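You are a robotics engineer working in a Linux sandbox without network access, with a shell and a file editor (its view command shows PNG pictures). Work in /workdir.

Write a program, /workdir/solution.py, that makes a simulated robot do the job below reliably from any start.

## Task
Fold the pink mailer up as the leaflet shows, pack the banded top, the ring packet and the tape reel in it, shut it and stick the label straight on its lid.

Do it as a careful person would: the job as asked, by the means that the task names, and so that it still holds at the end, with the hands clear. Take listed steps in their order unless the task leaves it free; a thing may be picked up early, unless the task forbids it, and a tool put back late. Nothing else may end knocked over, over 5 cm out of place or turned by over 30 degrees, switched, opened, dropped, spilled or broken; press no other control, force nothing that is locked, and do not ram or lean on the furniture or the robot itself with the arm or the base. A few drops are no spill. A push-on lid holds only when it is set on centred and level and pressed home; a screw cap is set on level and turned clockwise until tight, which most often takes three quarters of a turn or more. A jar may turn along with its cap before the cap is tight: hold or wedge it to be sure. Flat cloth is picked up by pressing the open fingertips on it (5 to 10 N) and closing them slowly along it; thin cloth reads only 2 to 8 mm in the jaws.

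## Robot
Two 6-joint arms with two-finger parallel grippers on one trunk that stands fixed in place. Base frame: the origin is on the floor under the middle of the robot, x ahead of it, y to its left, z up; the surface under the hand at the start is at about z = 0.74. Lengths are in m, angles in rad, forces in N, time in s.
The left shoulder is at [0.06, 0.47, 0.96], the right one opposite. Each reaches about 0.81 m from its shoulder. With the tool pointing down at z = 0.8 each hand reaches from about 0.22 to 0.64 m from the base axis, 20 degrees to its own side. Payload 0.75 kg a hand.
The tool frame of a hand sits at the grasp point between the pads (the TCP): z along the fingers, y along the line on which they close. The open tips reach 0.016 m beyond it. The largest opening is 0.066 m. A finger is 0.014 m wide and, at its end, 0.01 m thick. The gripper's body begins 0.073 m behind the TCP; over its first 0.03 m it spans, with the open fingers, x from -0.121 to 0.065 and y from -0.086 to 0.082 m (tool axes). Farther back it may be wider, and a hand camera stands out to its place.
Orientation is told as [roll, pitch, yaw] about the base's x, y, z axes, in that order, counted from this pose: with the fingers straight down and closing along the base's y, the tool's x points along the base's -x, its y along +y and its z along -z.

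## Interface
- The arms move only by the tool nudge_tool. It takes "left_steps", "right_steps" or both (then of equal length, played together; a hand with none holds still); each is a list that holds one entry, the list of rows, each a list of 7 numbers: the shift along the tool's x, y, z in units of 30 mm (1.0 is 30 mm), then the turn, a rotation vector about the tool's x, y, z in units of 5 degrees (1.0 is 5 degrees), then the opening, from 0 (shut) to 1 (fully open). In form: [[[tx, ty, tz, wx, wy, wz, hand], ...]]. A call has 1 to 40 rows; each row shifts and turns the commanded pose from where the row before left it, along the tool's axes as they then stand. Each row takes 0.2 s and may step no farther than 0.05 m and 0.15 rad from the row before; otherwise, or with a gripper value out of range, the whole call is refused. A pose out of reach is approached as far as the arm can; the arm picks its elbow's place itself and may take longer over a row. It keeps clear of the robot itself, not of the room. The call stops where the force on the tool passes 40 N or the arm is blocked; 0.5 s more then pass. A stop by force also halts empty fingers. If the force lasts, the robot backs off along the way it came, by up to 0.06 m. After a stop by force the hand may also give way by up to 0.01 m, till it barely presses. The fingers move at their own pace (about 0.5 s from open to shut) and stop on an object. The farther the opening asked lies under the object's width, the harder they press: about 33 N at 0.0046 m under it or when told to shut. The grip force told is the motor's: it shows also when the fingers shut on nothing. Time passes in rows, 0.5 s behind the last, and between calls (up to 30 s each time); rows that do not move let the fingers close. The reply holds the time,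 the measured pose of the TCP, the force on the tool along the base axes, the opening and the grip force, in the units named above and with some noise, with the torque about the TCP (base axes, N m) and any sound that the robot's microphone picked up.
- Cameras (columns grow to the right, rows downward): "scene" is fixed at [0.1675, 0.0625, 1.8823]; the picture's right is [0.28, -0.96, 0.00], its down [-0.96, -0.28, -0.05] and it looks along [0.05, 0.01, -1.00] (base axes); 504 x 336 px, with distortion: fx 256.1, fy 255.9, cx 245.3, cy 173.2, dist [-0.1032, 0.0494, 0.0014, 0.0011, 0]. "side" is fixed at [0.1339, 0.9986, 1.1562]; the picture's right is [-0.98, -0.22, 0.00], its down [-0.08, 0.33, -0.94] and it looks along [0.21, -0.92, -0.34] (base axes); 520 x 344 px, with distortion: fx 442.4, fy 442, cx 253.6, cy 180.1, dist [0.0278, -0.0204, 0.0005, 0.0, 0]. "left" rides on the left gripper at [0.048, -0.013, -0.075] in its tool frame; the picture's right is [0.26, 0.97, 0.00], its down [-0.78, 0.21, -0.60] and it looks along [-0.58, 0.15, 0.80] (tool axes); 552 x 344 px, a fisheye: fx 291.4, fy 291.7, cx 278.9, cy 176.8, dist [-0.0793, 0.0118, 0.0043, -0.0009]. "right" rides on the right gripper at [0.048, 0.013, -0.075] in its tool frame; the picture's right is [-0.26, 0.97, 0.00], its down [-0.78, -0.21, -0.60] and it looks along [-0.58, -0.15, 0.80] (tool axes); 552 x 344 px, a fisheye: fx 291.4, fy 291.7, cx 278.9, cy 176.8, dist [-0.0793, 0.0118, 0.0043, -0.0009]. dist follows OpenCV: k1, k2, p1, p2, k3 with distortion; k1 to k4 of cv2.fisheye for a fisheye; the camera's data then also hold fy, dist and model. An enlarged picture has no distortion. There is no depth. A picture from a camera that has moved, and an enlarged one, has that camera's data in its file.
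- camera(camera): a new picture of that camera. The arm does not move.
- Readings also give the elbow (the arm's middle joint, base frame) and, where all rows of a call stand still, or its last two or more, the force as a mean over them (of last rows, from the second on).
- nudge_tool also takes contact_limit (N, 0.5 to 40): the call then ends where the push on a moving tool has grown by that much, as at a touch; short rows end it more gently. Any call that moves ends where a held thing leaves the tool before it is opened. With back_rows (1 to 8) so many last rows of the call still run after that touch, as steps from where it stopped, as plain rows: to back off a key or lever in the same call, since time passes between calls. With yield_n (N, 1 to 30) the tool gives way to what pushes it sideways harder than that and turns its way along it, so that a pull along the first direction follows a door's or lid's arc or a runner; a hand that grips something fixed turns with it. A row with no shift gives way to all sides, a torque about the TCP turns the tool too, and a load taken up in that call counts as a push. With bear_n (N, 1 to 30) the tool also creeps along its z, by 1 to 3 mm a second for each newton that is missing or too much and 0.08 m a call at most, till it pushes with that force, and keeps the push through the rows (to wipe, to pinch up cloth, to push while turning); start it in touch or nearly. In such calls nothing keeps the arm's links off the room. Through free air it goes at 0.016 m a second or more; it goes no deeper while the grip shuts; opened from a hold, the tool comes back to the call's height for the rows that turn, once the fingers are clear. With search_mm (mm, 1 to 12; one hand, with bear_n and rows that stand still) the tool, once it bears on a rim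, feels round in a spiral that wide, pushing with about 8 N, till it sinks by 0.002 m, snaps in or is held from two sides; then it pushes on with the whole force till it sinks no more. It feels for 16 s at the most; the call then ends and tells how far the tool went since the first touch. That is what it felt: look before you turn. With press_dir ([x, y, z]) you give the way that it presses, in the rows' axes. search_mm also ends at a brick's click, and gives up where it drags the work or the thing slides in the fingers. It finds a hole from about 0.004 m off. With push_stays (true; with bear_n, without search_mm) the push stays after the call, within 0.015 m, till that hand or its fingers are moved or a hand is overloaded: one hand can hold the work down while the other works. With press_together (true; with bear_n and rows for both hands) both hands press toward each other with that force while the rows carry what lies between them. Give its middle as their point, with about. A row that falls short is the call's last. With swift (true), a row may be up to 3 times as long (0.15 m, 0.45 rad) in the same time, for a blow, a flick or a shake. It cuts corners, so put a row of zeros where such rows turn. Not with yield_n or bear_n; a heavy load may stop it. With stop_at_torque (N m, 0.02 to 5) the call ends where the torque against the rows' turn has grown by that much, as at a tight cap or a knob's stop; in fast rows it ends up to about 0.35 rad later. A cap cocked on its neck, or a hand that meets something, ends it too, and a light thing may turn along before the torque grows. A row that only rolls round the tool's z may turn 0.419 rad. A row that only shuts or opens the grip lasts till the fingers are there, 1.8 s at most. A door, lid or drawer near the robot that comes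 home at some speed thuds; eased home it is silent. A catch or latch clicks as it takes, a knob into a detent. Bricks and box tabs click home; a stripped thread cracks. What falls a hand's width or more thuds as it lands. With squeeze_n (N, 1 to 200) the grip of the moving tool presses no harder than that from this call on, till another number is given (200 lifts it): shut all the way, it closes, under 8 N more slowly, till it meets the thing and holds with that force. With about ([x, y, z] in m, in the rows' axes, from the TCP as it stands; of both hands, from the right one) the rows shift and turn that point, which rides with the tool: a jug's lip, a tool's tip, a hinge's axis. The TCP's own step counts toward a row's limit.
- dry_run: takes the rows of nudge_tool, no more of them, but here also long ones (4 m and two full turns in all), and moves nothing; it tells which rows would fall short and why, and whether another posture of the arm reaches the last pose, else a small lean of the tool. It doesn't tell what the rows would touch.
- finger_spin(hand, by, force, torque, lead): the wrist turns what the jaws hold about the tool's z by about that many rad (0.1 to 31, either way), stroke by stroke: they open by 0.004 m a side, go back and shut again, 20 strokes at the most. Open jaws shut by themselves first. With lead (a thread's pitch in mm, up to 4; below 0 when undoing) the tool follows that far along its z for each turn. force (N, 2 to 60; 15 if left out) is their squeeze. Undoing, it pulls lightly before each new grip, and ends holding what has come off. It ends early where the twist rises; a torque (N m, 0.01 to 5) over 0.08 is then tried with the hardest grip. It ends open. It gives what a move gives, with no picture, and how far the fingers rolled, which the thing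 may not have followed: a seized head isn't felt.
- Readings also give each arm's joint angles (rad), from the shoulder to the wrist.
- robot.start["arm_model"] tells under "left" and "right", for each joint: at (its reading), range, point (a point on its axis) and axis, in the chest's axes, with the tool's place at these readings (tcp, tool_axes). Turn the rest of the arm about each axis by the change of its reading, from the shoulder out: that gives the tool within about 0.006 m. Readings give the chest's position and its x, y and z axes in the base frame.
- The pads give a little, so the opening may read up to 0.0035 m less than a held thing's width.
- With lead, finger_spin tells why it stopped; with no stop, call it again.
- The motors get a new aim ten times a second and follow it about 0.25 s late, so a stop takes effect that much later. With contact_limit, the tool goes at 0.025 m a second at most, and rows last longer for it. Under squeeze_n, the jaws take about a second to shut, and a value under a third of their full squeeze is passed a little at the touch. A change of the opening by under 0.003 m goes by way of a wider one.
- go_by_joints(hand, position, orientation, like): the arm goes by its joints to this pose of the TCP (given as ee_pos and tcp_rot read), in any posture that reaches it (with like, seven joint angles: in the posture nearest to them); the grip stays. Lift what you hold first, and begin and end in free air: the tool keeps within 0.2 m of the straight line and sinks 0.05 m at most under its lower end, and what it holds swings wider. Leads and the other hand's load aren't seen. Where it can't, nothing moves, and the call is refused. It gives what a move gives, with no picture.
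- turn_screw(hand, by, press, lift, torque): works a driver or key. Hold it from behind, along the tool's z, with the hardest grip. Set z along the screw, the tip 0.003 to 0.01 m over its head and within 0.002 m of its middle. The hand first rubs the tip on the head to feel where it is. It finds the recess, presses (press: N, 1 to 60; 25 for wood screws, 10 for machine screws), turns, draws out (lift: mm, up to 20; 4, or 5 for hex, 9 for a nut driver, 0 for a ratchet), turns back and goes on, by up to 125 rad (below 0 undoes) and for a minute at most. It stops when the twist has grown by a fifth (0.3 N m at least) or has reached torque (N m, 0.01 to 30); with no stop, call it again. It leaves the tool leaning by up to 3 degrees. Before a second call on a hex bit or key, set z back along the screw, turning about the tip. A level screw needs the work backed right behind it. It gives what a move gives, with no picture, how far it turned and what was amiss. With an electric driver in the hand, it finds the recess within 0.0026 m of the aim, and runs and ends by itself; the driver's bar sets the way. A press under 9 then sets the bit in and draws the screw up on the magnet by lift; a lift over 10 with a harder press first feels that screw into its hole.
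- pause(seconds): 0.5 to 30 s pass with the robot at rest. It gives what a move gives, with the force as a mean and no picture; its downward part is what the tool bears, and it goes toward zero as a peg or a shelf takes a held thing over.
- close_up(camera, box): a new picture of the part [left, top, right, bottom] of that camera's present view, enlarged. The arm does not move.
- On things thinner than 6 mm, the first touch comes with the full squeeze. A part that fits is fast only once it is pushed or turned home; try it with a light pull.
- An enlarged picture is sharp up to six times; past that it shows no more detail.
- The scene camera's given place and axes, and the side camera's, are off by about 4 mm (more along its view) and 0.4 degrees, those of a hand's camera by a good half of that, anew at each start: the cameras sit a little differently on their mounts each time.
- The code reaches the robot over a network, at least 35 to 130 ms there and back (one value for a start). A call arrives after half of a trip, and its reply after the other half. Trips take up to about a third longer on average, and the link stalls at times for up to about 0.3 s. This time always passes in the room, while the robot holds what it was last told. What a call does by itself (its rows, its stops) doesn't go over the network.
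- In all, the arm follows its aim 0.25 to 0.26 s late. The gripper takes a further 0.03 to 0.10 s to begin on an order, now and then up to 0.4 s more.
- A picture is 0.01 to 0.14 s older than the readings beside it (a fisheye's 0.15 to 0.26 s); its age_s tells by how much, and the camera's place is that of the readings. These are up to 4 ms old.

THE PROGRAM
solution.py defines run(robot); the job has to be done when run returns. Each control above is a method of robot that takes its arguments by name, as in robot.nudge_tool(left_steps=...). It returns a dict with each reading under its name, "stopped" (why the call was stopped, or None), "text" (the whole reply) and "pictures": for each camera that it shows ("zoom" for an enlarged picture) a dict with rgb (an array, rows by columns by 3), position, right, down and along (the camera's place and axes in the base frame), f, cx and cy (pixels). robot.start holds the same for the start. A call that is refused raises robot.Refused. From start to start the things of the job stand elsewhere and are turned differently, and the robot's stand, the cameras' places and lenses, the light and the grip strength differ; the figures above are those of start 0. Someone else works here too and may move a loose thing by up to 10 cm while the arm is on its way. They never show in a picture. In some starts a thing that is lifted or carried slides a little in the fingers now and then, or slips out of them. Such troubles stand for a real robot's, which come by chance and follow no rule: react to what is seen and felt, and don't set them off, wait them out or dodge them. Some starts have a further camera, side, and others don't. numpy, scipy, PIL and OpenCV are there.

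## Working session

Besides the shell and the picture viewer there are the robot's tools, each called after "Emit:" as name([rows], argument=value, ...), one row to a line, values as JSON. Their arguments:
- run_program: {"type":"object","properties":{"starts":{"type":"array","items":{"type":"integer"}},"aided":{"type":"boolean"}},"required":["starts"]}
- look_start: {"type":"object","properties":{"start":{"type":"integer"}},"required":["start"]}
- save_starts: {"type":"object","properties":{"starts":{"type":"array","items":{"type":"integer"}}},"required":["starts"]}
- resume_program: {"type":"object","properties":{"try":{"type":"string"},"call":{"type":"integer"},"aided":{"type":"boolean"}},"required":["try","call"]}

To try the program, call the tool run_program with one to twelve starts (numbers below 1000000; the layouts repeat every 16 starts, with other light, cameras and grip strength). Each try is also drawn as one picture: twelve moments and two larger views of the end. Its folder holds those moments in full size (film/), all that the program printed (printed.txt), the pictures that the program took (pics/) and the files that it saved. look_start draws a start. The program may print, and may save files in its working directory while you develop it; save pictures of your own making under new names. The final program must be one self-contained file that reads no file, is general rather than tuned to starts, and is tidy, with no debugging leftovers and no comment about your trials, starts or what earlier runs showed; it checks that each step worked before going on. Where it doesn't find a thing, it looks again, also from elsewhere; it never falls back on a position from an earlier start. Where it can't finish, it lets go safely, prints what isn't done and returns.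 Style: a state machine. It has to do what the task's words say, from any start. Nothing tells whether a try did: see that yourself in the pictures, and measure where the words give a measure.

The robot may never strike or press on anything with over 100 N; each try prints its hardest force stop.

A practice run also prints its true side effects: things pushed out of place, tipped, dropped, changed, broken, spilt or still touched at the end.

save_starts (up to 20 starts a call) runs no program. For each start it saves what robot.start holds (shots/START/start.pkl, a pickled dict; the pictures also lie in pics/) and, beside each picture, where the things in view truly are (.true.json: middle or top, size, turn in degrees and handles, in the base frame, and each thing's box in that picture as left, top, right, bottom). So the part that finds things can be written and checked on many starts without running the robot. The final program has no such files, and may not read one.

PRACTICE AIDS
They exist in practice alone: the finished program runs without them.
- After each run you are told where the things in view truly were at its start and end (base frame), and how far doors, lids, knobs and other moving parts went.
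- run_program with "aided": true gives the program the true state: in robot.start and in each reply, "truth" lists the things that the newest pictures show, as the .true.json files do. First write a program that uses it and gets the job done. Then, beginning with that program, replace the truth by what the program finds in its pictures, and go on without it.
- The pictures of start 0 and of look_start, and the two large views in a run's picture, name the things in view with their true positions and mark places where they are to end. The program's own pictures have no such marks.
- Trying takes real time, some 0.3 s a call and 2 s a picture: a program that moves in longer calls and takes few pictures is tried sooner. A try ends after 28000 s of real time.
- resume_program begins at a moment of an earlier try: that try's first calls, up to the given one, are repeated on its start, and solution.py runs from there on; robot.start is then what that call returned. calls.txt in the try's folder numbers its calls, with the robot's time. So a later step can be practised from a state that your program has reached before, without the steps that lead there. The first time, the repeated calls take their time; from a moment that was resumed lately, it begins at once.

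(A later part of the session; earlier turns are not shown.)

View /workdir/runs/114_start139/film.png

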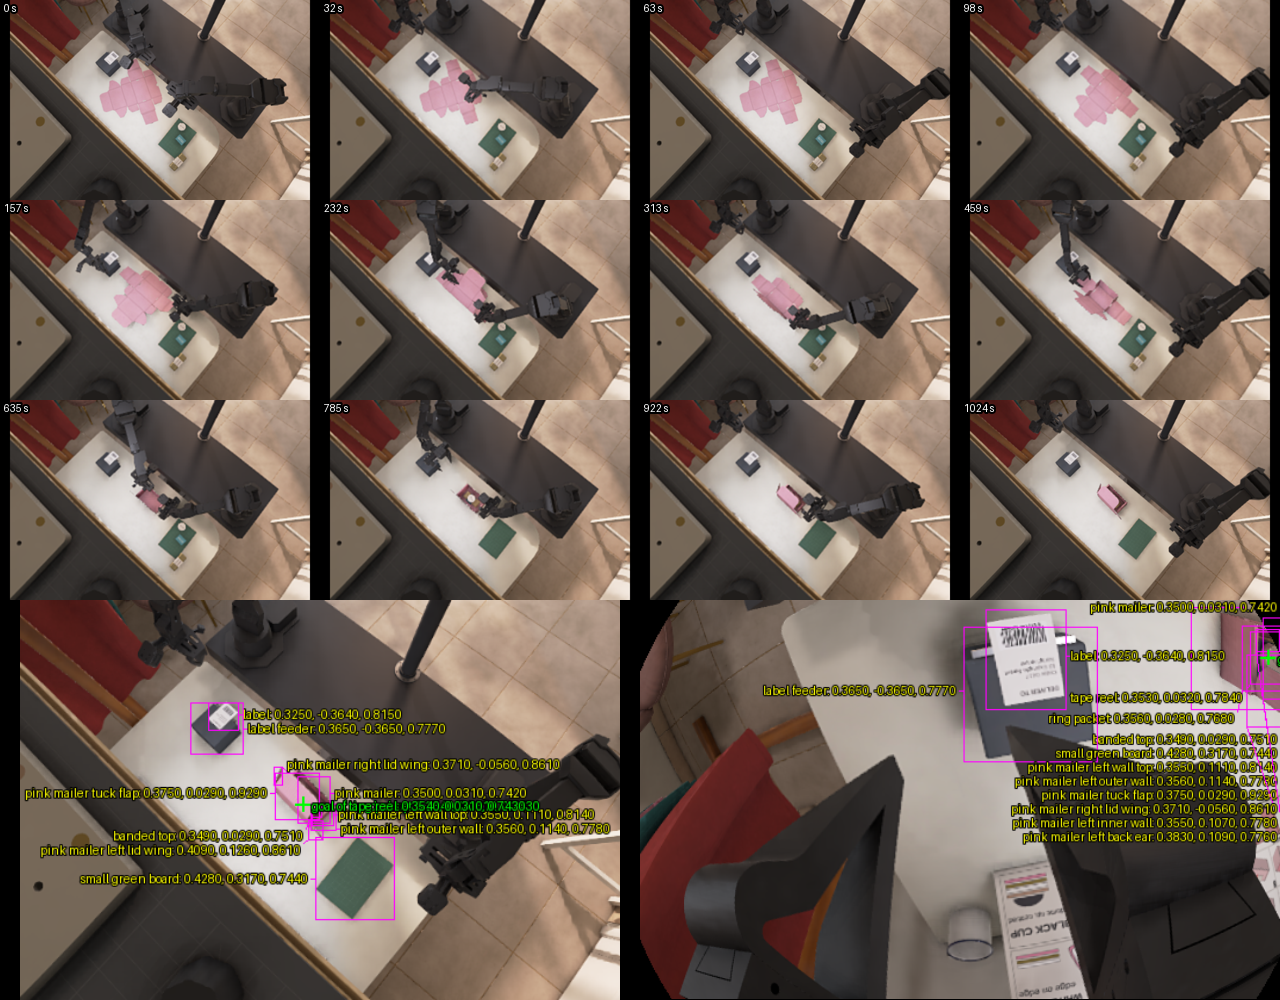

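```bash
cd /workdir && sed -n 1,420p src/c_work.py
```

```text
# ---------------------------------------------------------------- the hands' work

# Where a hand presses the mailer down: fingertips, tool axes, opening, and how far aside it comes in.
HOLDS = {"floor": (vec(0, -15, 6), tool(0, 33), 0, 0), "floor front": (vec(0, -28, 6), tool(0, 33), 0, 0),
         "front": (vec(20, -75, 6), tool(0, 22, -90), 0, 0), "flap": (vec(142, 0, 6), tool(0, 33), 1, 0),
         "side": (vec(75, -14, 80), tool(0, 36), 0.72, 25)}
FLAP_END, FLAP_GRIP = (232.8, -22), (215, -22)
CARRY_HEIGHT = TABLE + 0.145


class Anchor:
    """A hand that presses the mailer down, with its pose and the mailer's place at one moment."""

    def __init__(self, arm, spot, place):
        self.arm, self.hand, self.spot, self.place = arm, arm.hand, spot, place
        self.p, self.R = arm.pose()

    def place_now(self):
        """The card has gone where the hand has."""
        p, R = self.arm.pose()
        yaw = turn_of(R @ self.R.T)[2]
        return Place(*(p + rot_z(yaw) @ (self.place.origin - self.p))[:2], self.place.x[2] + yaw)

    def pose_for(self, goal):
        return goal.at(self.place.local(self.p)), goal.R @ self.place.R.T @ self.R


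class Work:
    """The motions of the job, and what is known of the mailer. Poses in the mailer's frame are written for the right
    hand; the left hand's are their mirror images."""

    def __init__(self, robot):
        self.body = Body(robot)
        self.arms = self.body.arms
        self.place = None
        self.folds = {}
        self.loose = {}
        self.anchor = None
        self.carried = {}

    def way(self, hand, p=None, R=None, force=None, place=None, **rest):
        place = place or self.place
        mirror = np.diag([SIGN[hand], 1.0, 1.0])
        return Way(None if p is None else place.at(mirror @ p),
                   None if R is None else place.R @ mirror @ R @ np.diag([1.0, SIGN[hand], 1.0]),
                   force=None if force is None else place.R @ mirror @ force, **rest)

    def tip(self, hand):
        return self.place.local(self.arms[hand].pose()[0]) * [SIGN[hand], 1, 1]

    def miss(self, hand):
        """How far (mm) the fingertips are from where they were sent."""
        return self.body.error(hand) @ self.place.R / MM * [SIGN[hand], 1, 1]

    def point(self, panel, uv, folds):
        """Where a point of a panel is with these folds."""
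        R, t = panel_frames(folds)[panel]
        return R @ vec(*uv, CARD / 2) + t

    def go(self, hand, *ways, free=False, **options):
        self.body.move({hand: [self.way(hand, **w) for w in ways]}, free, **options)

    def fly(self, hand, p, R, like=PLAIN):
        way = self.way(hand, p, R)
        self.body.jump(hand, way.p, way.R, like)

    def park(self, hand):
        p = vec(0.30, -0.42 * SIGN[hand], 1.03)
        if np.linalg.norm(self.arms[hand].pose()[0] - p) > 0.01:
            self.body.jump(hand, p, DOWN)

    # -- letting go

    def put_back(self, hand):
        if hand in self.carried:
            p, R, width = self.carried.pop(hand)
            if self.arms[hand].width > width:
                here = self.arms[hand].pose()[0]
                self.body.move({hand: [Way(vec(*here[:2], max(here[2], CARRY_HEIGHT))), Way(vec(*p[:2], CARRY_HEIGHT), R),
                                       Way(p + 0.02 * EZ), Way(p + 0.002 * EZ, speed=0.03)]}, holding=True)

    def withdraw(self, hand):
        arm = self.arms[hand]
        p, R = arm.pose()
        if p[2] < TABLE + 0.26:
            grip = max(arm.grip, min(1, arm.width / 0.066 + 0.2))
            self.body.move({hand: [Way(p, R, grip, 0 * EZ, rows=3), Way(rows=2)]}, squeeze_n=200)
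            self.body.move({hand: [Way(p - 0.09 * R[:, 2], speed=0.05)]})
            self.body.move({hand: [Way(p - 0.09 * R[:, 2] + 0.05 * EZ)]})

    def let_go(self):
        """Put back what is carried, open the fingers, draw both hands out and park them; a pressing hand goes last."""
        last, self.anchor = self.anchor and self.anchor.hand, None
        for hand in sorted(HANDS, key=lambda h: h == last):
            for step in (self.put_back, self.withdraw, self.park):
                with suppress(Trouble):
                    step(hand)

    # -- finding and calibrating

    def limber(self):
        """Move both hands up, down, out and in through free air, to learn their joints' friction."""
        for x, y, z in ((0.36, 0.26, 0.93), (0.36, 0.26, 0.96), (0.40, 0.21, 0.96), (0.40, 0.21, 0.92), (0.36, 0.26, 0.94),
                        (0.39, 0.22, 0.92), (0.39, 0.22, 0.96), (0.35, 0.27, 0.96), (0.35, 0.27, 0.92), (0.30, 0.42, 1.03)):
            self.body.move({h: [Way(vec(x, -y * SIGN[h], z), DOWN, 1, speed=0.1)] for h in HANDS}, free=True)

    def overlook(self, hand, x, y):
        """A picture of the table round a point, taken from above with a hand's camera."""
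        R = DOWN @ rot_y(np.radians(20))
        self.body.jump(hand, vec(x - 0.04, y, 1.03), R)
        return self.body.picture(hand)

    def search_blank(self):
        """The flat blank's place, and an enlarged scene picture of it."""
        rough = find_blank(self.body.picture("scene"))
        for hand in HANDS:
            if rough is None:
                rough = find_blank(self.overlook(hand, 0.36, -0.1 * SIGN[hand]))
                self.park(hand)
        require(rough, "the flat mailer was not found")
        above = self.body.from_above(rough.at(blank_outline()[0]))
        place = fit_blank(above, rough)
        require(place, "the flat mailer was not found")
        return place, above

    def blank_views(self, hand):
        """Pictures of the blank from several sides, each with its camera located by it."""
        views, square = [], Place(*self.place.x[:2], 0)
        ways = [self.way(hand, vec(u, v, w), tool(*angles), place=square, speed=0.12) for u, v, w, *angles in (
            (80, -10, 150, -60, 20, 30), (40, 60, 110, -80, 35, 0), (90, 40, 100, 20, 30, 80),
            (110, 0, 140, -30, 10, -30), (70, -20, 90, -70, 30, -70), (30, 30, 130, -30, 35, -20))]
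        self.body.jump(hand, ways[0].p, ways[0].R)
        for way in ways:
            with suppress(Trouble):
                self.body.move({hand: [way, Way(rows=2)]}, free=True)
                view = self.body.picture(hand)
                views.append((view, locate_camera(view, self.place)))
        self.park(hand)
        return [(view, weight) for view, weight in views if weight is not None]

    def look(self, spans=None, least=0.55):
        """Find the mailer from above, with its loose folds and those in `spans`, each within its span of angles."""
        spans = {**self.loose, **(spans or {})}

        def picture(place, margin):
            poses = self.folds, {**self.folds, **{name: low for name, (low, _) in spans.items()}}
            return self.body.from_above(np.concatenate([rim_points(place, f, self.body.scene.t) for f in poses]), margin)

        found = measure_mailer(picture(self.place, 0.05), self.place, self.folds, spans)
        if found[2] < 0.75:
            rough = find_mailer(picture(self.place, 0.16), self.place, self.folds)
            found = max(found, measure_mailer(picture(rough, 0.05), rough, self.folds, spans), key=lambda f: f[2])
        require(found[2] > least, "the mailer does not look as it should")
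        self.believe(*found[:2])

    def believe(self, place, folds):
        self.place, self.folds = place, folds
        if self.anchor:
            self.anchor = Anchor(self.anchor.arm, self.anchor.spot, place)

    def look_aside(self, hand, spans):
        """Measure folds from the side with a hand's camera."""
        self.fly(hand, vec(182, 0, 238), tool(0, 35))
        self.go(hand, dict(grip=1, rows=3))
        place, folds, fit = measure_mailer(self.body.picture(hand), self.place, self.folds, spans)
        require(fit > 0.4, "the mailer does not look as it should from the side")
        self.believe(Place(place.x[0], *self.place.x[1:]), folds)

    # -- holding the mailer down and moving it

    def pin(self, hand, spot):
        """Stand the fingertips on the card and press."""
        p, R, grip, aside = HOLDS[spot]
        self.fly(hand, p + [aside, 0, 90], R)
        self.go(hand, dict(p=p + [aside, 0, 25], R=R, grip=grip), dict(p=p + 10 * EZ), free=True)
        self.body.settle(hand)
        self.go(hand, dict(p=p, speed=0.02), dict(force=-14 * EZ))
        self.anchor = Anchor(self.arms[hand], spot, self.place)
        if abs(self.miss(hand)[2]) > 2:
            self.bear(self.anchor)

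    def bear(self, *anchors):
        """Press with the full force from where the fingertips truly stand."""
        poses = {a.hand: a.arm.pose() for a in anchors}
        self.body.move({h: [Way(p + 3 * MM * EZ, R, force=-14 * EZ), Way(p)] for h, (p, R) in poses.items()})

    def unpin(self):
        anchor, self.anchor = self.anchor, None
        self.place = anchor.place_now()
        self.body.move({anchor.hand: [Way(*anchor.pose_for(self.place), force=0 * EZ)]})
        p, aside = self.tip(anchor.hand), HOLDS[anchor.spot][3]
        self.go(anchor.hand, dict(p=p + [aside / 2, 0, 25], speed=0.04), dict(p=p + [aside, 0, 90]), free=True)

    def hands_off(self):
        if self.anchor:
            self.park(other(self.anchor.hand))
            self.unpin()
        for hand in HANDS:
            self.park(hand)

    def hold(self, hand, spot):
        """Have one hand press the mailer down and the other one out of the way, and look."""
        if self.anchor and (self.anchor.hand, self.anchor.spot) == (hand, spot) and self.arms[hand].load[2] > 12:
            self.park(other(hand))
        else:
            self.hands_off()
            self.look()
            self.pin(hand, spot)
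        expected = self.place
        self.look()
        require(np.linalg.norm(self.place.origin - expected.origin) < 0.02, "the mailer has moved under the hand")

    def drag(self, goal):
        """Bring the mailer to a place with the hand that presses its side flap down; to turn it, with both hands."""
        for _ in range(4):
            off, anchors = np.abs((goal.x - self.place.x) / [0.012, 0.018, 0.07]), [self.anchor]
            if off.max() < 1:
                return
            if off[2] > 1:
                self.pin(other(self.anchor.hand), "flap")
                anchors.append(self.anchor)
            pull, path = 6 * unit(goal.origin - self.place.origin), np.linspace(self.place.x, goal.x, 4)[1:]
            self.body.move({a.hand: [Way(force=pull - 10 * EZ), *(Way(*a.pose_for(Place(*x)), speed=0.05) for x in path)]
                            for a in anchors})
            self.bear(*anchors)
            if len(anchors) > 1:
                self.unpin()
                self.park(anchors[1].hand)
            self.anchor, self.place = anchors[0], anchors[0].place_now()
            self.look()
        raise Trouble("the mailer did not slide along")

    def shove(self, goal):
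        """Drag the flat blank toward a place, with the shut fingers of each hand on a side flap."""
        start = self.place
        end = Place(*goal.x[:2], start.x[2] + np.clip(goal.x[2] - start.x[2], -0.36, 0.36))
        lag = np.clip(end.x - start.x, [-0.009, -0.004, -0.035], [0.009, 0.004, 0.035])
        stance = Place(np.clip(start.x[0], 0.29, 0.35), start.x[1], 0)

        def stand(height, place=start, **rest):
            ways = {h: self.way(h, vec(95, 0, height), tool(0, 15, 90), place=stance, **rest) for h in HANDS}
            return {h: Way(place.at(start.local(w.p)), place.R @ start.R.T @ w.R, 0, w.force, w.speed)
                    for h, w in ways.items()}

        def both(*steps, free=False):
            self.body.move({h: [s[h] for s in steps] for h in HANDS}, free)

        for hand, way in stand(90).items():
            if np.linalg.norm(turn_of(way.R.T @ self.arms[hand].pose()[1])) > 0.5:
                self.body.jump(hand, way.p, way.R)
        both(stand(90, speed=0.15), stand(12), free=True)
        both(stand(4, speed=0.03), stand(4, force=-6 * EZ))
        both(*[stand(4, Place(*x), speed=0.05) for x in np.linspace(start.x, end.x + lag, 4)[1:]])
        both(stand(4, end, force=0 * EZ), stand(40, end))
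        self.place = end

    # -- getting hold of a side flap

    def lift_edge(self, hand, low):
        """Lay the outer finger's pad against the end of a flat side flap, aiming `low` mm under the table's top, bend the
        flap up by friction and ease it back, which leaves its edge off the table. Tells whether the edge came along."""
        def raised(a, aside=(-2, 0, 0), push=10, **rest):
            edge = self.point("right inner", FLAP_END, {"right top": a / 2, "right inner": a / 2}) - (CARD / 2 + low) * EZ
            return dict(p=edge - pad_corner(R, grip, EX) + aside, R=R, grip=grip,
                        force=-push * np.interp(a, [20, 58], [1, 0.5]) * vec(cosd(a), 0, sind(a)), **{"speed": 0.05, **rest})

        arm, R, grip = self.arms[hand], pad_tool(0, 3), 0.85
        self.go(hand, raised(0, (10, 0, 30), 0, speed=0.1), raised(0, (6, 0, 10), 0), free=True)
        self.body.settle(hand)
        unloaded = arm.width
        self.go(hand, raised(0, (6, 0, 0), 0, speed=0.02), raised(0, rows=3), raised(6, rows=12), *map(raised, (12, 22, 33, 45)),
                dict(rows=5))
        caught = arm.width - unloaded > 0.4 * MM
        self.go(hand, *map(raised, (33, 22, 15) if caught else ()), raised(15, (10, 0, 0), 0), free=True)
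        return caught

    def pinch_flap(self, hand):
        """Swing up the end of a side flap and shut the fingers on it. The other hand presses the card down."""
        def raised(a, away=0):
            R = pad_tool(0, np.interp(a, [12, 62], [10, 28]))
            edge = self.point("right inner", FLAP_END, {"right top": a})
            return dict(p=edge - 28 * R[:, 1] * np.sign(R[0, 1]) + 15 * R[:, 2] + away * EX, R=R, grip=0.85, speed=0.06,
                        force=vec(-cosd(a), 0, -sind(a)) * np.interp(a, [30, 55], [4, 0]) * (away == 0))

        self.fly(hand, vec(*FLAP_GRIP, 90), pad_tool(0, 8))
        if self.folds.pop(hand + " top", 0) < 10:
            for low in (1.8, 2.5, 2.5, 4, 4):
                if self.lift_edge(hand, low):
                    break
        self.go(hand, dict(raised(12.5, 12), speed=0.03), free=True)
        self.go(hand, dict(raised(12.5), rows=3), *[raised(a) for a in np.linspace(12.5, 62, 8)[1:]])
        self.go(hand, dict(p=self.point("right inner", FLAP_GRIP, {"right top": 62}), grip=0.12, rows=5), dict(grip=0),
                dict(rows=2))
        self.check_pinch(hand)
        self.folds[hand + " top"] = 15

    def check_pinch(self, hand):
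        require(self.arms[hand].width > 1.2 * MM, "the %s hand does not hold the card" % hand)

    # -- the back and front walls

    def fork(self, a, crease="back"):
        """The right hand's pose with the lid between its open fingers, when the back wall stands at this angle, or
        when the whole blank is raised by this angle about the front crease."""
        R, grip = tool(0, 60, np.interp(a, [10, 146], [80, -35])), np.interp(a, [100, 101], [1, 0.5])
        p = against(R, {"back": a}, ["lid"], (60, np.interp(a, [30, 100], [171, 151])), -1, grip)
        if crease == "front":
            p = p + 98 * vec(0, cosd(a) - 1, sind(a))
        return dict(p=np.maximum(p, [-np.inf, -np.inf, 41]), R=R, grip=grip)

    def enter_fork(self, a):
        entry = self.fork(a)
        self.fly("right", vec(200, 100, 200), entry["R"], SIDE_ON + [0, 0, 0, 0, 0, 0.7])
        self.go("right", dict(entry, p=entry["p"] + [95, 0, 30]), dict(entry, p=entry["p"] + [90, 0, 0]),
                dict(entry, speed=0.05), free=True)
        require(np.linalg.norm(self.miss("right")) < 10, "no finger got under the lid")

    def swing_fork(self, start, end, crease="back"):
        angles = np.linspace(start, end, int(abs(end - start) / 9) + 2)[1:]
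        self.go("right", *[self.fork(a, crease) for a in angles], free=True)

    def leave_fork(self, a):
        leave = self.fork(a)
        self.go("right", dict(p=leave["p"] - 110 * leave["R"][:, 2]), free=True)

    def tip_blank(self):
        """Tip the blank about its front edge by the pinched left flap, and hand it over to a finger under the lid."""
        p, R = self.tip("left"), pad_tool(0, 28)
        pitch, pivot = turn(np.radians(10) * EX), vec(0, -121, 0)
        tipped = dict(p=pitch @ (p - pivot) + pivot + 2 * EZ, R=pitch @ R, speed=0.04)
        self.go("left", tipped)
        self.place = Place(max(self.place.x[0], 0.33), *self.place.x[1:])
        self.go("left", tipped)
        self.check_pinch("left")
        self.enter_fork(0)
        self.go("left", dict(p=p + 15 * EZ, R=R, speed=0.04), dict(grip=0.6), dict(p=p + 15 * EZ - 70 * R[:, 2]))

    def break_creases(self):
        """With a finger under the lid, bend the creases of both long walls, so that these stay off the table."""
        self.pin("left", "front")
        self.swing_fork(6, 58, "front")
        self.swing_fork(58, 10, "front")
        self.unpin()
        self.folds["front"] = 15
        self.pin("left", "floor front")
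        self.swing_fork(15, 78)
        self.swing_fork(78, 20)
        self.leave_fork(20)
        self.folds["back"] = 30

    def overfold_back(self, angle):
        rest = self.folds["back"]
        self.enter_fork(rest - 10)
        self.swing_fork(rest - 10, angle)
        self.body.call("pause", seconds=20)
        self.swing_fork(angle, 68)
        self.leave_fork(68)
        self.folds["back"] = 80

    def overfold_front(self, angle):
        def push(a, grip=0.5):
            R = pad_tool(-90, np.interp(a, [50, 110], [10, 32]), 8, 90)
            if a < 65:
                p = self.point("front", (30, -121.3), {"front": a}) - pad_corner(R, grip, -EY)
                p = p + R[:, 2] * np.interp(a, [12, 22], [10, 16])
            else:
                p = against(R, {"front": a}, ["front"], (25, -104), 1, grip)
            along = vec(0, cosd(a), -sind(a))
            return dict(p=p, R=R, grip=grip, speed=0.06, force=along * np.interp(a, [25, 55], [4, 0]))

        rest = np.clip(self.folds["front"], 12, 64)
        entry, leave = dict(push(rest, 1), force=0 * EZ), push(68)
        self.fly("right", entry["p"] + [0, -8, 80], entry["R"])
        self.go("right", dict(entry, p=entry["p"] + [0, -8, 30]), dict(entry, p=entry["p"] + [0, -8, 0]), free=True)
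        self.go("right", dict(push(rest, 1), rows=3), *[push(a, np.interp(a, [45, 70], [1, 0.6])) for a in np.linspace(rest, 70, 7)[1:]])
        self.go("right", *[push(a) for a in np.linspace(70, angle, 9)[1:]], free=True)
        self.body.call("pause", seconds=20)
        self.go("right", *[push(a) for a in np.linspace(angle, 68, 7)[1:]], dict(p=leave["p"] - 50 * leave["R"][:, 2]),
                dict(p=vec(190, -100, 150)), free=True)
        self.folds["front"] = 78

    def erect(self, hand, wall):
        """Push a long wall in from outside until it is upright."""
        R, panel, uv = (tool(-10, 30), "front", (35, -110)) if wall == "front" else (tool(20, 60), "right wing", (86, 138))
        away = EY if wall == "back" else -EY

        def touch(a):
            return against(R, {wall: a}, [panel], uv)

        before, after = touch(self.folds[wall]) + 12 * away, touch(86) + 14 * away
        aside = vec(20, 0, 50) if wall == "front" else vec(85, 10, 20)
        self.fly(hand, before + aside + [40, 0, 60], R)
        self.go(hand, dict(p=before + aside, R=R, grip=0), dict(p=before), free=True)
        self.go(hand, dict(p=touch(95), speed=0.04), dict(rows=3))
        self.go(hand, dict(p=after, speed=0.04), dict(p=after + aside), dict(p=after + aside + [40, 0, 60], speed=0.12), free=True)
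        self.folds[wall] = 86

    # -- the ears and the side walls

    def push_ear(self, hand, wall, angle=116):
        """Push an ear in with the shut fingers, low down, so that its wall stays as it stands."""
        ear = "right %s ear" % wall

        def push(a, force=0):
            R, folds = tool(np.interp(a, [0, 80], [10, -20]) if wall == "back" else -20, 50, 10), {**self.folds, ear: a}
            return dict(p=against(R, folds, [ear], (113, 62 if wall == "back" else -62)), R=R, grip=0, speed=0.06,
                        force=force * panel_frames(folds)[ear][0][:, 2])

        entry = push(0)
        aside = entry["p"] + [0, 12 if wall == "back" else -12, 0]
        if self.tip(hand)[2] > 150:
            self.fly(hand, aside + [60, 0, 70], entry["R"])
        self.go(hand, dict(entry, p=aside + [35, 0, 35], speed=0.1), dict(entry, p=aside), free=True)
        self.go(hand, *[push(a, np.interp(a, [0, 40], [0, 5])) for a in np.linspace(0, angle, 9)], dict(rows=5))
        self.go(hand, push(60), dict(p=push(60)["p"] + [45, 0, 25]), free=True)
        self.folds["%s %s ear" % (hand, wall)] = 60

    def spread_ears(self, hand):
```

```bash
cd /workdir && sed -n 420,800p src/c_work.py
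```

```text
    def spread_ears(self, hand):
        """Push in between two folded ears and spread the fingers, so that the ears stay in by themselves."""
        self.go(hand, dict(p=vec(150, -10, 70), R=tool(-12, 52), grip=0.62), dict(p=vec(122, 0, 22)), free=True)
        self.go(hand, dict(p=vec(52, 0, 18), force=-4 * EX, speed=0.05))
        entered = np.linalg.norm(self.miss(hand)) < 15
        if entered:
            self.go(hand, dict(grip=0.84, rows=4))
            self.body.call("pause", seconds=12)
            self.folds.update({hand + " front ear": 88, hand + " back ear": 88})
        self.go(hand, dict(grip=0.55, force=0 * EZ), dict(p=vec(115, 0, 24), speed=0.05), dict(p=vec(170, -20, 100)), free=True)
        require(entered, "the %s ears are not folded in" % hand)

    def stand_flap(self, hand):
        """Stand the pinched side flap upright, which leaves it standing half way."""
        def held(outer, top):
            folds = {"right outer": outer, "right top": top / 2, "right inner": top / 2}
            return dict(p=self.point("right inner", FLAP_GRIP, folds), R=pad_tool(0, 90 - outer - top), speed=0.06)

        self.go(hand, *[held(*x) for x in np.linspace((10, 52), (88, 4), 8)[1:]], dict(rows=5))
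        self.go(hand, *[held(*x) for x in np.linspace((88, 4), (48, 22), 4)[1:]], dict(grip=0.5))
        self.go(hand, dict(p=self.tip(hand) + [25, 0, 45]), free=True)
        self.folds.update({hand + " outer": 45, hand + " top": 8, hand + " inner": 8})

    def die(self, u, w, lean, grip, spin=0, **rest):
        """The hand over a side wall, with the end of its outer pad at u and w; `spin` turns it about the inner pad."""
        R = pad_tool(0, lean, -4, 90)
        inner = vec(u, -16, w) - 66 * grip * R[:, 1] * np.sign(R[0, 1])
        R = R @ rot_z(np.radians(spin))
        return dict(p=inner + 33 * grip * R[:, 1] * np.sign(R[0, 1]), R=R, grip=grip, **{"speed": 0.05, **rest})

    def fly_die(self, hand, *pose):
        way = self.die(*pose)
        self.fly(hand, way["p"], way["R"], CAMERA_AHEAD)

    def roll_flap(self, hand):
        """Push a side flap up and roll its inner wall over with one finger, while the other backs its outer wall,
        then press the two together and slide the tab into its slot."""
        die, clicks = self.die, self.body.clicks
        if self.folds[hand + " top"] < 30:
            self.fly_die(hand, 280, 190, 33, 1, 55)
            self.go(hand, die(265, 120, 33, 1, 55, speed=0.1), die(255, 56, 33, 1, 55, speed=0.1), free=True)
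            sweep = die(135, 54, 33, 1, 28), die(92, 42, 25, 0.9, 10)
        else:
            # A flap that was rolled before hangs over the ears, so its outer wall has to come up first.
            self.fly_die(hand, 170, 150, 36, 1, 40)
            self.go(hand, die(162, 54, 36, 1, 36), free=True)
            sweep = die(87, 54, 36, 1, 29), die(86, 42, 25, 0.9, 10)
        self.folds.update({hand + " top": 42, hand + " inner": 64})
        self.go(hand, *sweep, die(85, 36, 0, 0.7), die(85, 20, 0, 0.58), free=True)
        for again in (False, True, True):
            if again:
                self.go(hand, die(96, 100, 0, 0.5), die(96, 45, 0, 0.5), die(87, 24, 0, 0.45), free=True)
            self.go(hand, die(85, 22, 0, 0.35, rows=3), die(84.5, 25, 0, 0.14, rows=3), dict(grip=0), dict(rows=2), squeeze_n=200)
            self.go(hand, dict(rows=3), die(82, min(20, self.tip(hand)[2] - 3), 0, 0, force=-(15 + 4 * again) * EZ, rows=6),
                    dict(rows=3), squeeze_n=6)
            self.go(hand, dict(force=0 * EZ), die(85, 22, 0, 0.35), squeeze_n=200)
            self.go(hand, dict(grip=0.5), die(96, 100, 0, 0.5, speed=0.08), free=True)
            if self.body.clicks == clicks:
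                self.go(hand, die(75, 92, 0, 0), die(75, 77, 0, 0, speed=0.03), dict(force=-21 * EZ), dict(rows=10))
                self.go(hand, dict(force=0 * EZ), die(75, 100, 0, 0), die(96, 130, 0, 0.5), free=True)
            if self.body.clicks > clicks:
                return

    def carry(self, hand, goal):
        """Take the mailer by a rolled side wall and slide it to a place."""
        self.fly_die(hand, 96, 170, 0, 0.5)
        self.go(hand, self.die(96, 100, 0, 0.5, speed=0.1), self.die(96, 45, 0, 0.5), free=True)
        self.go(hand, dict(grip=0), dict(rows=2))
        path = [Place(*x) for x in np.linspace(self.place.x, goal.x, 5)[1:]]
        self.place = goal
        self.go(hand, *[self.die(80, 46, 0, 0, place=place) for place in path], dict(grip=0.5), dict(rows=2),
                self.die(96, 100, 0, 0.5), free=True)

    # -- the goods

    def table_views(self):
        """Pictures of the table, first its left side, with the left arm out of the way; each with its corners."""
        self.body.jump("left", vec(0.16, 0.62, 1.05), rot_z(0.9) @ DOWN)
        for low, high in (((0.19, 0.14), (0.62, 0.72)), ((0.19, -0.35), (0.62, 0.3))):
            yield self.body.from_above(corners(low, high, TABLE), 0), low, high
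        for y in (0.55, 0.35, 0.15, -0.05):
            yield self.overlook("left", 0.38, y), (0.19, y - 0.16), (0.62, y + 0.16)

    def search_good(self, name):
        for view, low, high in self.table_views():
            spot = find_good(view, name, low, high, TABLE + 0.014)
            if spot is not None:
                return spot
        raise Trouble("the %s was not found" % name)

    def grasp_turns(self, name, spot, posture):
        """The turns and postures of the left hand over a thing: first those clear of the room and near to a posture."""
        arm, p = self.arms["left"], vec(*spot[:2], TABLE + 0.004)
        room = np.r_[BASE_EDGE, rim_points(self.place, self.folds, self.body.scene.t)]
        options = []
        for yaw in spot[2] + np.radians(np.arange(0, 360, 15 if name == "tape reel" else 180)):
            R = rot_z(yaw) @ DOWN
            q = arm.solve(p, R, posture)
            if q is not None and abs(q[5]) < 2.85:
                options.append((abs(q[5] - posture[5]) + max(0, 45 - body_clearance(p, R, room)) / 6, yaw, q))
        return [option[1:] for option in sorted(options, key=lambda option: option[0])]

    def hover(self, name, spot, posture):
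        """Bring the left hand's camera straight over a thing, and give the hand's turn."""
        for yaw, q in self.grasp_turns(name, spot, posture):
            R = rot_z(yaw) @ DOWN @ rot_y(np.radians(20))
            with suppress(Refusal):
                self.body.jump("left", vec(*spot[:2], TABLE + 0.2) - R @ vec(0.048, 0, -0.091), R, q)
                if self.body.has_room("left", Way(vec(spot[0] - 0.008, spot[1], TABLE + 0.003), rot_z(yaw) @ DOWN)):
                    return yaw
        raise Trouble("the %s is out of reach" % name)

    def pick(self, name, spot, posture):
        """Look at a thing from above with the hand's camera, and again just before gripping it, and lift it."""
        def sighting(view):
            return find_good(view, name, spot[:2] - 0.09, spot[:2] + 0.09, TABLE + 0.02, MM)

        body, grip = self.body, min(1, (GOODS[name][1] + 13) / 66)
        yaw = self.hover(name, spot, posture)
        view = body.picture("left")
        seen = sighting(view)
        require(seen is not None and np.linalg.norm(seen[:2] - spot[:2]) < 0.02, "the %s is not where it was" % name)
        R = rot_z(yaw if name == "tape reel" else yaw + wrap(seen[2] - yaw, np.pi)) @ DOWN
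        fingers = [seen[:2] + side * (33 * grip + 4) * MM * R[:2, 1] for side in (1, -1)]
        p = vec(*seen[:2], TABLE + 0.003 + BOARD * any(on_board(view, finger) for finger in fingers))
        body.move({"left": [Way(p + 0.07 * EZ, R, grip), Way(p + 0.028 * EZ, speed=0.05)]}, free=True)
        body.settle("left")
        body.move({"left": [Way(rows=2)]})
        again = sighting(body.picture("left"))
        require(again is None or np.linalg.norm(again[:2] - seen[:2]) < 0.015, "the %s has been moved" % name)
        body.move({"left": [Way(p, speed=0.04)]})
        require(body.error("left")[2] < 0.008, "the fingers did not get round the %s" % name)
        body.move({"left": [Way(grip=0, rows=4), Way(rows=2)]}, squeeze_n=200)
        self.check_held(name)
        self.carried["left"] = p, R, 0.005
        body.move({"left": [Way(vec(*p[:2], CARRY_HEIGHT))]}, holding=True)
        self.check_held(name)

    def check_held(self, name):
        require(abs(self.arms["left"].width / MM - GOODS[name][1]) < 8, "the %s is not in the hand" % name)

    def move_aside(self, name, spots, plan, least_y):
        spot = spots.pop(name)
        goal = free_spot(plan, name, spot, spots, least_y)
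        self.pick(name, spot, PLAIN)
        self.body.move({"left": [Way(goal + 0.1 * EZ), Way(goal + 0.02 * EZ), Way(goal + 0.002 * EZ, speed=0.03)]}, holding=True)
        del self.carried["left"]
        self.body.move({"left": [Way(grip=1, rows=3), Way(rows=2), Way(goal + 0.12 * EZ)]}, free=True)

    def lay_in(self, name, spot):
        """Pick one of the goods up and lay it in the mailer, on top of those before it."""
        p, R, near = {"banded top": (vec(0, 9, 42), pad_tool(-90, 20, 0, 90), PLAIN),
                      "ring packet": (vec(0, 6, 25), pad_tool(0, 0, -12, 90), CAMERA_AHEAD),
                      "tape reel": (vec(0, 6, 41), pad_tool(0, 0, -12, 90), CAMERA_AHEAD)}[name]
        arm, over = self.arms["left"], p - (125 - p[2]) * R[:, 2]
        beside = self.way("left", vec(200, -40, 145), R, speed=0.1)
        posture = arm.reach(beside.p, beside.R, near)
        self.pick(name, spot, posture)
        half_way = Way((arm.pose(arm.aim)[0] + beside.p) / 2, arm.pose((arm.aim + posture) / 2)[1], speed=0.1)
        self.body.move({"left": [half_way, beside, self.way("left", over)]}, holding=True)
        self.body.settle("left")
        self.go("left", dict(p=p, speed=0.05), holding=True)
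        self.check_held(name)
        short = self.miss("left")[2]
        require(short < 20, "the %s did not go into the mailer" % name)
        del self.carried["left"]
        self.go("left", dict(p=p - max(0, 1.3 * short - 4) * R[:, 2]), dict(grip=(arm.width + 0.009) / 0.066, rows=3), dict(rows=2),
                dict(p=over, speed=0.06), free=True)
        middle, top = self.place.origin[:2], TABLE + 0.02 + 0.016 * list(GOODS).index(name)
        inside = find_good(self.body.picture("left"), name, middle - (0.06, 0.1), middle + (0.06, 0.1), top, MM)
        self.body.move({"left": [beside]}, free=True)
        require(inside is not None, "the %s does not show in the mailer" % name)

    # -- shutting the lid

    def beside(self, panel, u, v, d, rise, folds, **rest):
        """The hand coming from the side, `rise` degrees off level, closing across a panel, `d` mm before its point (u, v)."""
        R, t = panel_frames({**self.folds, **folds})[panel]
        return dict(p=R @ vec(u, v, CARD / 2 + d) + t, R=R @ turn(-np.pi / 2 * EX) @ tool(0, 90 - rise), **rest)

    def roll_tuck(self, hand):
        """Take the tuck flap from the side and roll it over."""
        def at(lid, tuck, u=55, **rest):
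            return self.beside("tuck", u, 255, 0, 4, {"lid": lid, "tuck": tuck}, speed=0.06, **rest)

        lid, tuck = self.folds.get("lid", 0), self.folds.get("tuck", 0)
        self.fly(hand, at(lid, tuck, 170)["p"] + 20 * EZ, at(lid, tuck)["R"], SIDE_ON)
        self.go(hand, at(lid, tuck, 150, grip=0.6), at(lid, tuck, 90), free=True)
        self.body.settle(hand)
        self.go(hand, at(lid, tuck), dict(grip=0.12, rows=3), dict(grip=0), dict(rows=2), squeeze_n=12)
        self.check_pinch(hand)
        self.go(hand, *[at(lid + (24 - lid) * t ** 0.7, tuck + (102 - tuck) * t) for t in np.linspace(0, 1, 9)[1:]])
        self.go(hand, at(16, 78), at(8, 54), dict(grip=0.5, rows=3), at(8, 54, 175), free=True, squeeze_n=200)
        self.folds.update(lid=8, tuck=54)

    def pinch_wing(self, hand):
        """Sweep a wing in with the front finger till the rear one is behind the lid, and pinch it flat."""
        def at(u, s, d, grip=0.55, speed=0.05, **rest):
            return self.beside("lid", u, 122.2 + s, d, 30, {}, grip=grip, speed=speed, **rest)

        self.fly(hand, at(190, 90, -38)["p"], at(190, 90, -38)["R"], SIDE_ON)
        self.go(hand, at(190, 90, -38), at(116, 52, -38), free=True)
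        self.body.settle(hand)
        self.folds["back"] = 91  # The sweep pushes the back wall in as far as it goes.
        self.go(hand, at(116, 52, -28), at(110, 53, -7), at(97, 55, 7), at(79, 57, 12), at(60, 56, 10), at(54, 56, 8, 0.35),
                at(54, 56, 3, 0.13, rows=4), dict(rows=18), squeeze_n=200)
        self.go(hand, at(56, 56, 10), at(115, 62, 10), at(190, 100, 10, speed=0.1), free=True)
        self.folds[hand + " wing"] = 88

    def back_up(self, hand):
        """Set the shut fingertips behind the back wall, so that the box cannot slide back. Gives their place."""
        R = tool(25, 60)
        p = against(R, {"back": 88}, ["back"], (55, 86))
        self.fly(hand, p + [60, 25, 110], R)
        self.go(hand, dict(p=p + [25, 18, 16], R=R, grip=0), dict(p=p + [0, 8, 0]), free=True)
        self.body.settle(hand)
        self.go(hand, dict(p=p, speed=0.02))
        return p

    def back_off(self, hand, backing):
        self.go(hand, dict(p=backing + [10, 12, 4]), dict(p=backing + [60, 25, 110]), free=True)

    def steer(self, hand, backing, ways):
        """Lead the tuck flap, and by it the lid, with a fingertip. The arms are soft, so each step makes up for how far
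        this hand has been held back, and for how far the box has pushed the other one."""
        first, extra = ways[0], np.zeros(3)
        self.fly(hand, first["p"] + [30, 0, 50], first["R"])
        self.go(hand, dict(first, p=first["p"] + 14 * EZ), free=True)
        self.body.settle(hand)
        for way in ways:
            goal = way["p"] + np.clip(self.tip(other(hand))[1] - backing[1], 0, 12) * EY
            self.go(hand, dict(way, p=goal + extra))
            extra = np.clip(extra + 0.8 * (goal - self.tip(hand)), [-12, -8, -10], [12, 22, 4])

    def bend_lid(self, hand):
        """Draw the lid forward by its tuck flap, which stays outside, and let it spring back."""
        def on_tuck(lid, tuck):
            R = pad_tool(-90, np.interp(lid + tuck, [90, 165], [-10, 25]), 25, 90)
            return dict(p=against(R, {"back": 90, "lid": lid, "tuck": tuck}, ["tuck"], (-45, 262)), R=R, grip=0, speed=0.04)

        backing, lid = self.back_up(other(hand)), 90 - self.lid_gap()
        path = [(lid, self.folds["tuck"]), (lid + 4, 70), *((a, 85) for a in np.linspace(lid + 10, 66, 6)), (66, 85)]
        self.steer(hand, backing, [on_tuck(*angles) for angles in path])
        self.go(hand, on_tuck(52, 76), on_tuck(38, 60), on_tuck(30, 44), dict(p=vec(0, -40, 215)),
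                dict(p=vec(120, -40, 220), speed=0.12), free=True)
        self.back_off(other(hand), backing)
        self.folds.update(back=91, lid=32, tuck=55)

    @staticmethod
    def astride(lid, tuck=None, lean=30, wedge=False, reach=56):
        """The open hand over the ridge between lid and tuck flap, with its front fingertip on the flap. As a wedge it has
        its rear one on the lid too. With no angle for the flap only the rear one touches, `reach` mm from the hinge."""
        R, grip = pad_tool(-90, lean, 25, 90), 0.73 if wedge else 1
        frames = panel_frames({"back": 90, "lid": lid, "tuck": tuck or 0})
        front = -R[:, 1] * np.sign(R[1, 1])

        # Each condition is a linear equation in the hand's place.
        def touch(panel, finger):
            axes, shift = frames[panel]
            ends = [finger * (33 * grip + y) * front + x * R[:, 0] for x in (-7, 7) for y in (0, 10)]
            return axes[:, 2], axes[:, 2] @ shift - max(ends @ axes[:, 2])

        def along(panel, finger, v):
            axes, shift = frames[panel]
            return axes[:, 1], v + axes[:, 1] @ (shift - finger * 33 * grip * front)

        if tuck is None:
            conditions = touch("lid", -1), along("lid", -1, 122 + reach)
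        else:
            conditions = touch("tuck", 1), touch("lid", -1) if wedge else along("tuck", 1, 263)
        return dict(p=np.linalg.solve(*zip((EX, -45), *conditions)), R=R, grip=grip, speed=0.04)

    def tuck_in(self, hand):
        """Curl the tuck flap in with the front fingertip, bring the lid down between both fingers till the flap is behind
        the front wall, and press it shut with the rear one before it can spring out again."""
        astride, backing = self.astride, self.back_up(other(hand))
        lid = 90 - self.lid_gap()
        curl = [(lid, self.folds["tuck"]), (lid + 4, 72), (lid + 5, 86), (min(lid + 4, 43), 99), (39, 109), (39, 116), (40, 117)]
        descent = [(44, 118), (47, 120), (51, 120), (55, 118), (58, 116)]
        self.steer(hand, backing, [astride(*a) for a in curl] + [astride(*a, wedge=True) for a in descent])
        self.go(hand, dict(astride(61, lean=10, reach=48), force=-4 * EZ), dict(astride(72, lean=-5, reach=48), force=-8 * EZ),
                astride(82, lean=-20, reach=54), astride(94, lean=-20, reach=62), dict(rows=10))
        self.go(hand, dict(force=0 * EZ), dict(p=self.tip(hand) + [20, 0, 60]), dict(p=vec(120, -36, 170), speed=0.12), free=True)
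        self.back_off(other(hand), backing)
        self.folds.update(back=90, lid=88, tuck=90)

    def lid_gap(self):
        return 180 - self.folds["back"] - self.folds["lid"]

    def press_lid(self, hand):
        """Press the lid home near its front edge."""
        def at(gap, rise=0):
            return dict(p=against(R, {"back": 89, "lid": 91 - gap}, ["lid"], (0, 196)) + rise * EZ, R=R, grip=0, speed=0.04)

        R, gap = tool(-30, 15), max(self.lid_gap(), 5)
        self.fly(hand, at(gap)["p"] + [20, 0, 70], R)
        self.go(hand, at(gap, 14), free=True)
        self.body.settle(hand)
        self.go(hand, *map(at, np.linspace(gap, 0, 5)), dict(force=-8 * EZ), dict(rows=35))
        self.go(hand, dict(force=0 * EZ), dict(p=at(0)["p"] + [20, 0, 70], speed=0.06), free=True)
        self.folds.update(lid=180 - self.folds["back"], tuck=88)

    # -- the label

    def search_label(self):
        """Look for the label on its feeder, first with the right arm out of the way, then with that hand's camera."""
        self.body.jump("right", vec(0.16, -0.62, 1.05), rot_z(-0.9) @ DOWN)
        for low, high in (((0.19, -0.62), (0.52, -0.15)), ((0.17, -0.8), (0.66, 0.1))):
            label = find_label(self.body.from_above(corners(low, high, FEEDER_TOP), 0), low, high)
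            if label:
                return label
        for y in (-0.5, -0.3):
            label = find_label(self.overlook("right", 0.35, y), (0.19, y - 0.16), (0.55, y + 0.16))
            if label:
                return label
        raise Trouble("the label was not found")

    def peel(self, label):
        """Look at the label with the hand's camera, pinch the corner that overhangs the feeder, and lift it off."""
        over = self.way("right", vec(20, -45, 160), tool(0, 20, 90), place=label)
        self.body.jump("right", over.p, over.R)
        self.go("right", dict(grip=1, rows=3))
        seen = find_label(self.body.picture("right"), label.x[:2] - 0.09, label.x[:2] + 0.09, MM,
                          np.degrees(label.x[2]) + vec(-6, 0, 6))
        require(seen, "the label is not where it was")
        p, slants = vec(*LABEL_PINCH, 75), (tool(0, 60, 90), tool(0, 56, 99), tool(6, 54, 100), tool(10, 48, 100))
        entry = self.way("right", p + [52, -8, 50], slants[1], place=seen)
        self.body.jump("right", entry.p, entry.R, SIDE_ON)
        R = next((R for R in slants if self.body.has_room(
            "right", *[self.way("right", p + aside, R, place=seen) for aside in ((35, -10, 4), (17, -7, 2), (0, -4, 0))])), None)
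        require(R is not None, "the label is out of reach")
        self.go("right", dict(p=p + [35, -7, 4], R=R, grip=0.3, place=seen), free=True)
        self.body.settle("right")
        self.go("right", dict(p=p, speed=0.03, place=seen), dict(grip=0, rows=3), dict(rows=3),
                dict(p=p + [0, -2, 45], speed=0.03, place=seen), dict(p=p + [0, 0, 85], place=seen), squeeze_n=200)
        self.carried["right"] = seen.at(p + 20 * EZ), seen.R @ R, -1

    def label_goal(self):
        return self.point("lid", (20, 169.7), self.folds) + CARD / 2 * EZ

    def see_label(self, centre, slope):
        """How far a label over the lid is from a point, and its turn."""
        view = self.body.from_above(self.place.at(centre + corners((-60, -60), (60, 60), 0)))
        found = fit_label(view, self.place, centre, slope)
        require(found is not None, "the label does not show over the lid")
        return found

    def lay_label(self):
        """Line the held label up over the lid by eye, tack it with the other hand, and let go."""
        goal = vec(*self.label_goal()[:2], 76)
        R, p = tool(0, 75, 90), goal + [LABEL_PINCH[0] - 4, LABEL_PINCH[1], 14]
        self.go("right", dict(p=p + [120, 0, 65], R=R, speed=0.1), dict(p=p + 16 * EZ), free=True)
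        for _ in range(4):
            self.body.settle("right", within=MM)
            miss = self.see_label(goal + [1, 0, self.tip("right")[2] - 84], vec(0.38, -0.06)) + [0, 0, LABEL_DROOP]
            back = rot_z(-miss[2])
            p, R = goal + back @ (vec(*self.tip("right")[:2], p[2]) - goal - [miss[0], miss[1], 0]), back @ R
            if np.abs(miss / [3, 1.2, 0.015]).max() < 1:
                break
            self.go("right", dict(p=p + 16 * EZ, R=R, speed=0.03), free=True)
        self.go("right", dict(p=p, R=R, speed=0.02))
        del self.carried["right"]
        tack = goal * [-1, 1, 1] + [19, 0, 4]
        self.fly("left", tack + [60, 0, 80], tool(0, 30))
        self.go("left", dict(p=tack + 12 * EZ, R=tool(0, 30), grip=0.7), free=True)
        self.body.settle("left")
        self.go("left", dict(p=tack, speed=0.02), dict(force=-6 * EZ), dict(rows=3))
        self.go("right", dict(p=p + 4 * EZ, grip=0.15, rows=3), dict(rows=2), dict(p=p + [30, 0, 4], speed=0.02),
                dict(p=p + [90, 0, 40]), free=True)
        self.go("left", dict(force=0 * EZ), dict(p=tack + [10, 0, 50]), free=True)

    def dab(self, middle):
        """Press the label down all over with the shut fingertips, a little forward so that the back wall stays upright."""
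        R, ways = tool(0, 5), []
        for k, u in enumerate((22, 7, -7, -22)):
            for v in vec(-32, -11, 11, 32) * (-1) ** k:
                p = middle * [-1, 1, 1] + [u, v, 0]
                ways += [dict(p=p + 9 * EZ, R=R, grip=0), dict(p=p, speed=0.04), dict(p=p - 2.5 * EY, force=-6 * EZ),
                         dict(rows=2), dict(p=p + 9 * EZ, force=0 * EZ)]
        self.fly("left", ways[0]["p"] + 60 * EZ, R)
        self.go("left", *ways, dict(p=ways[-1]["p"] + 60 * EZ), free=True)
```

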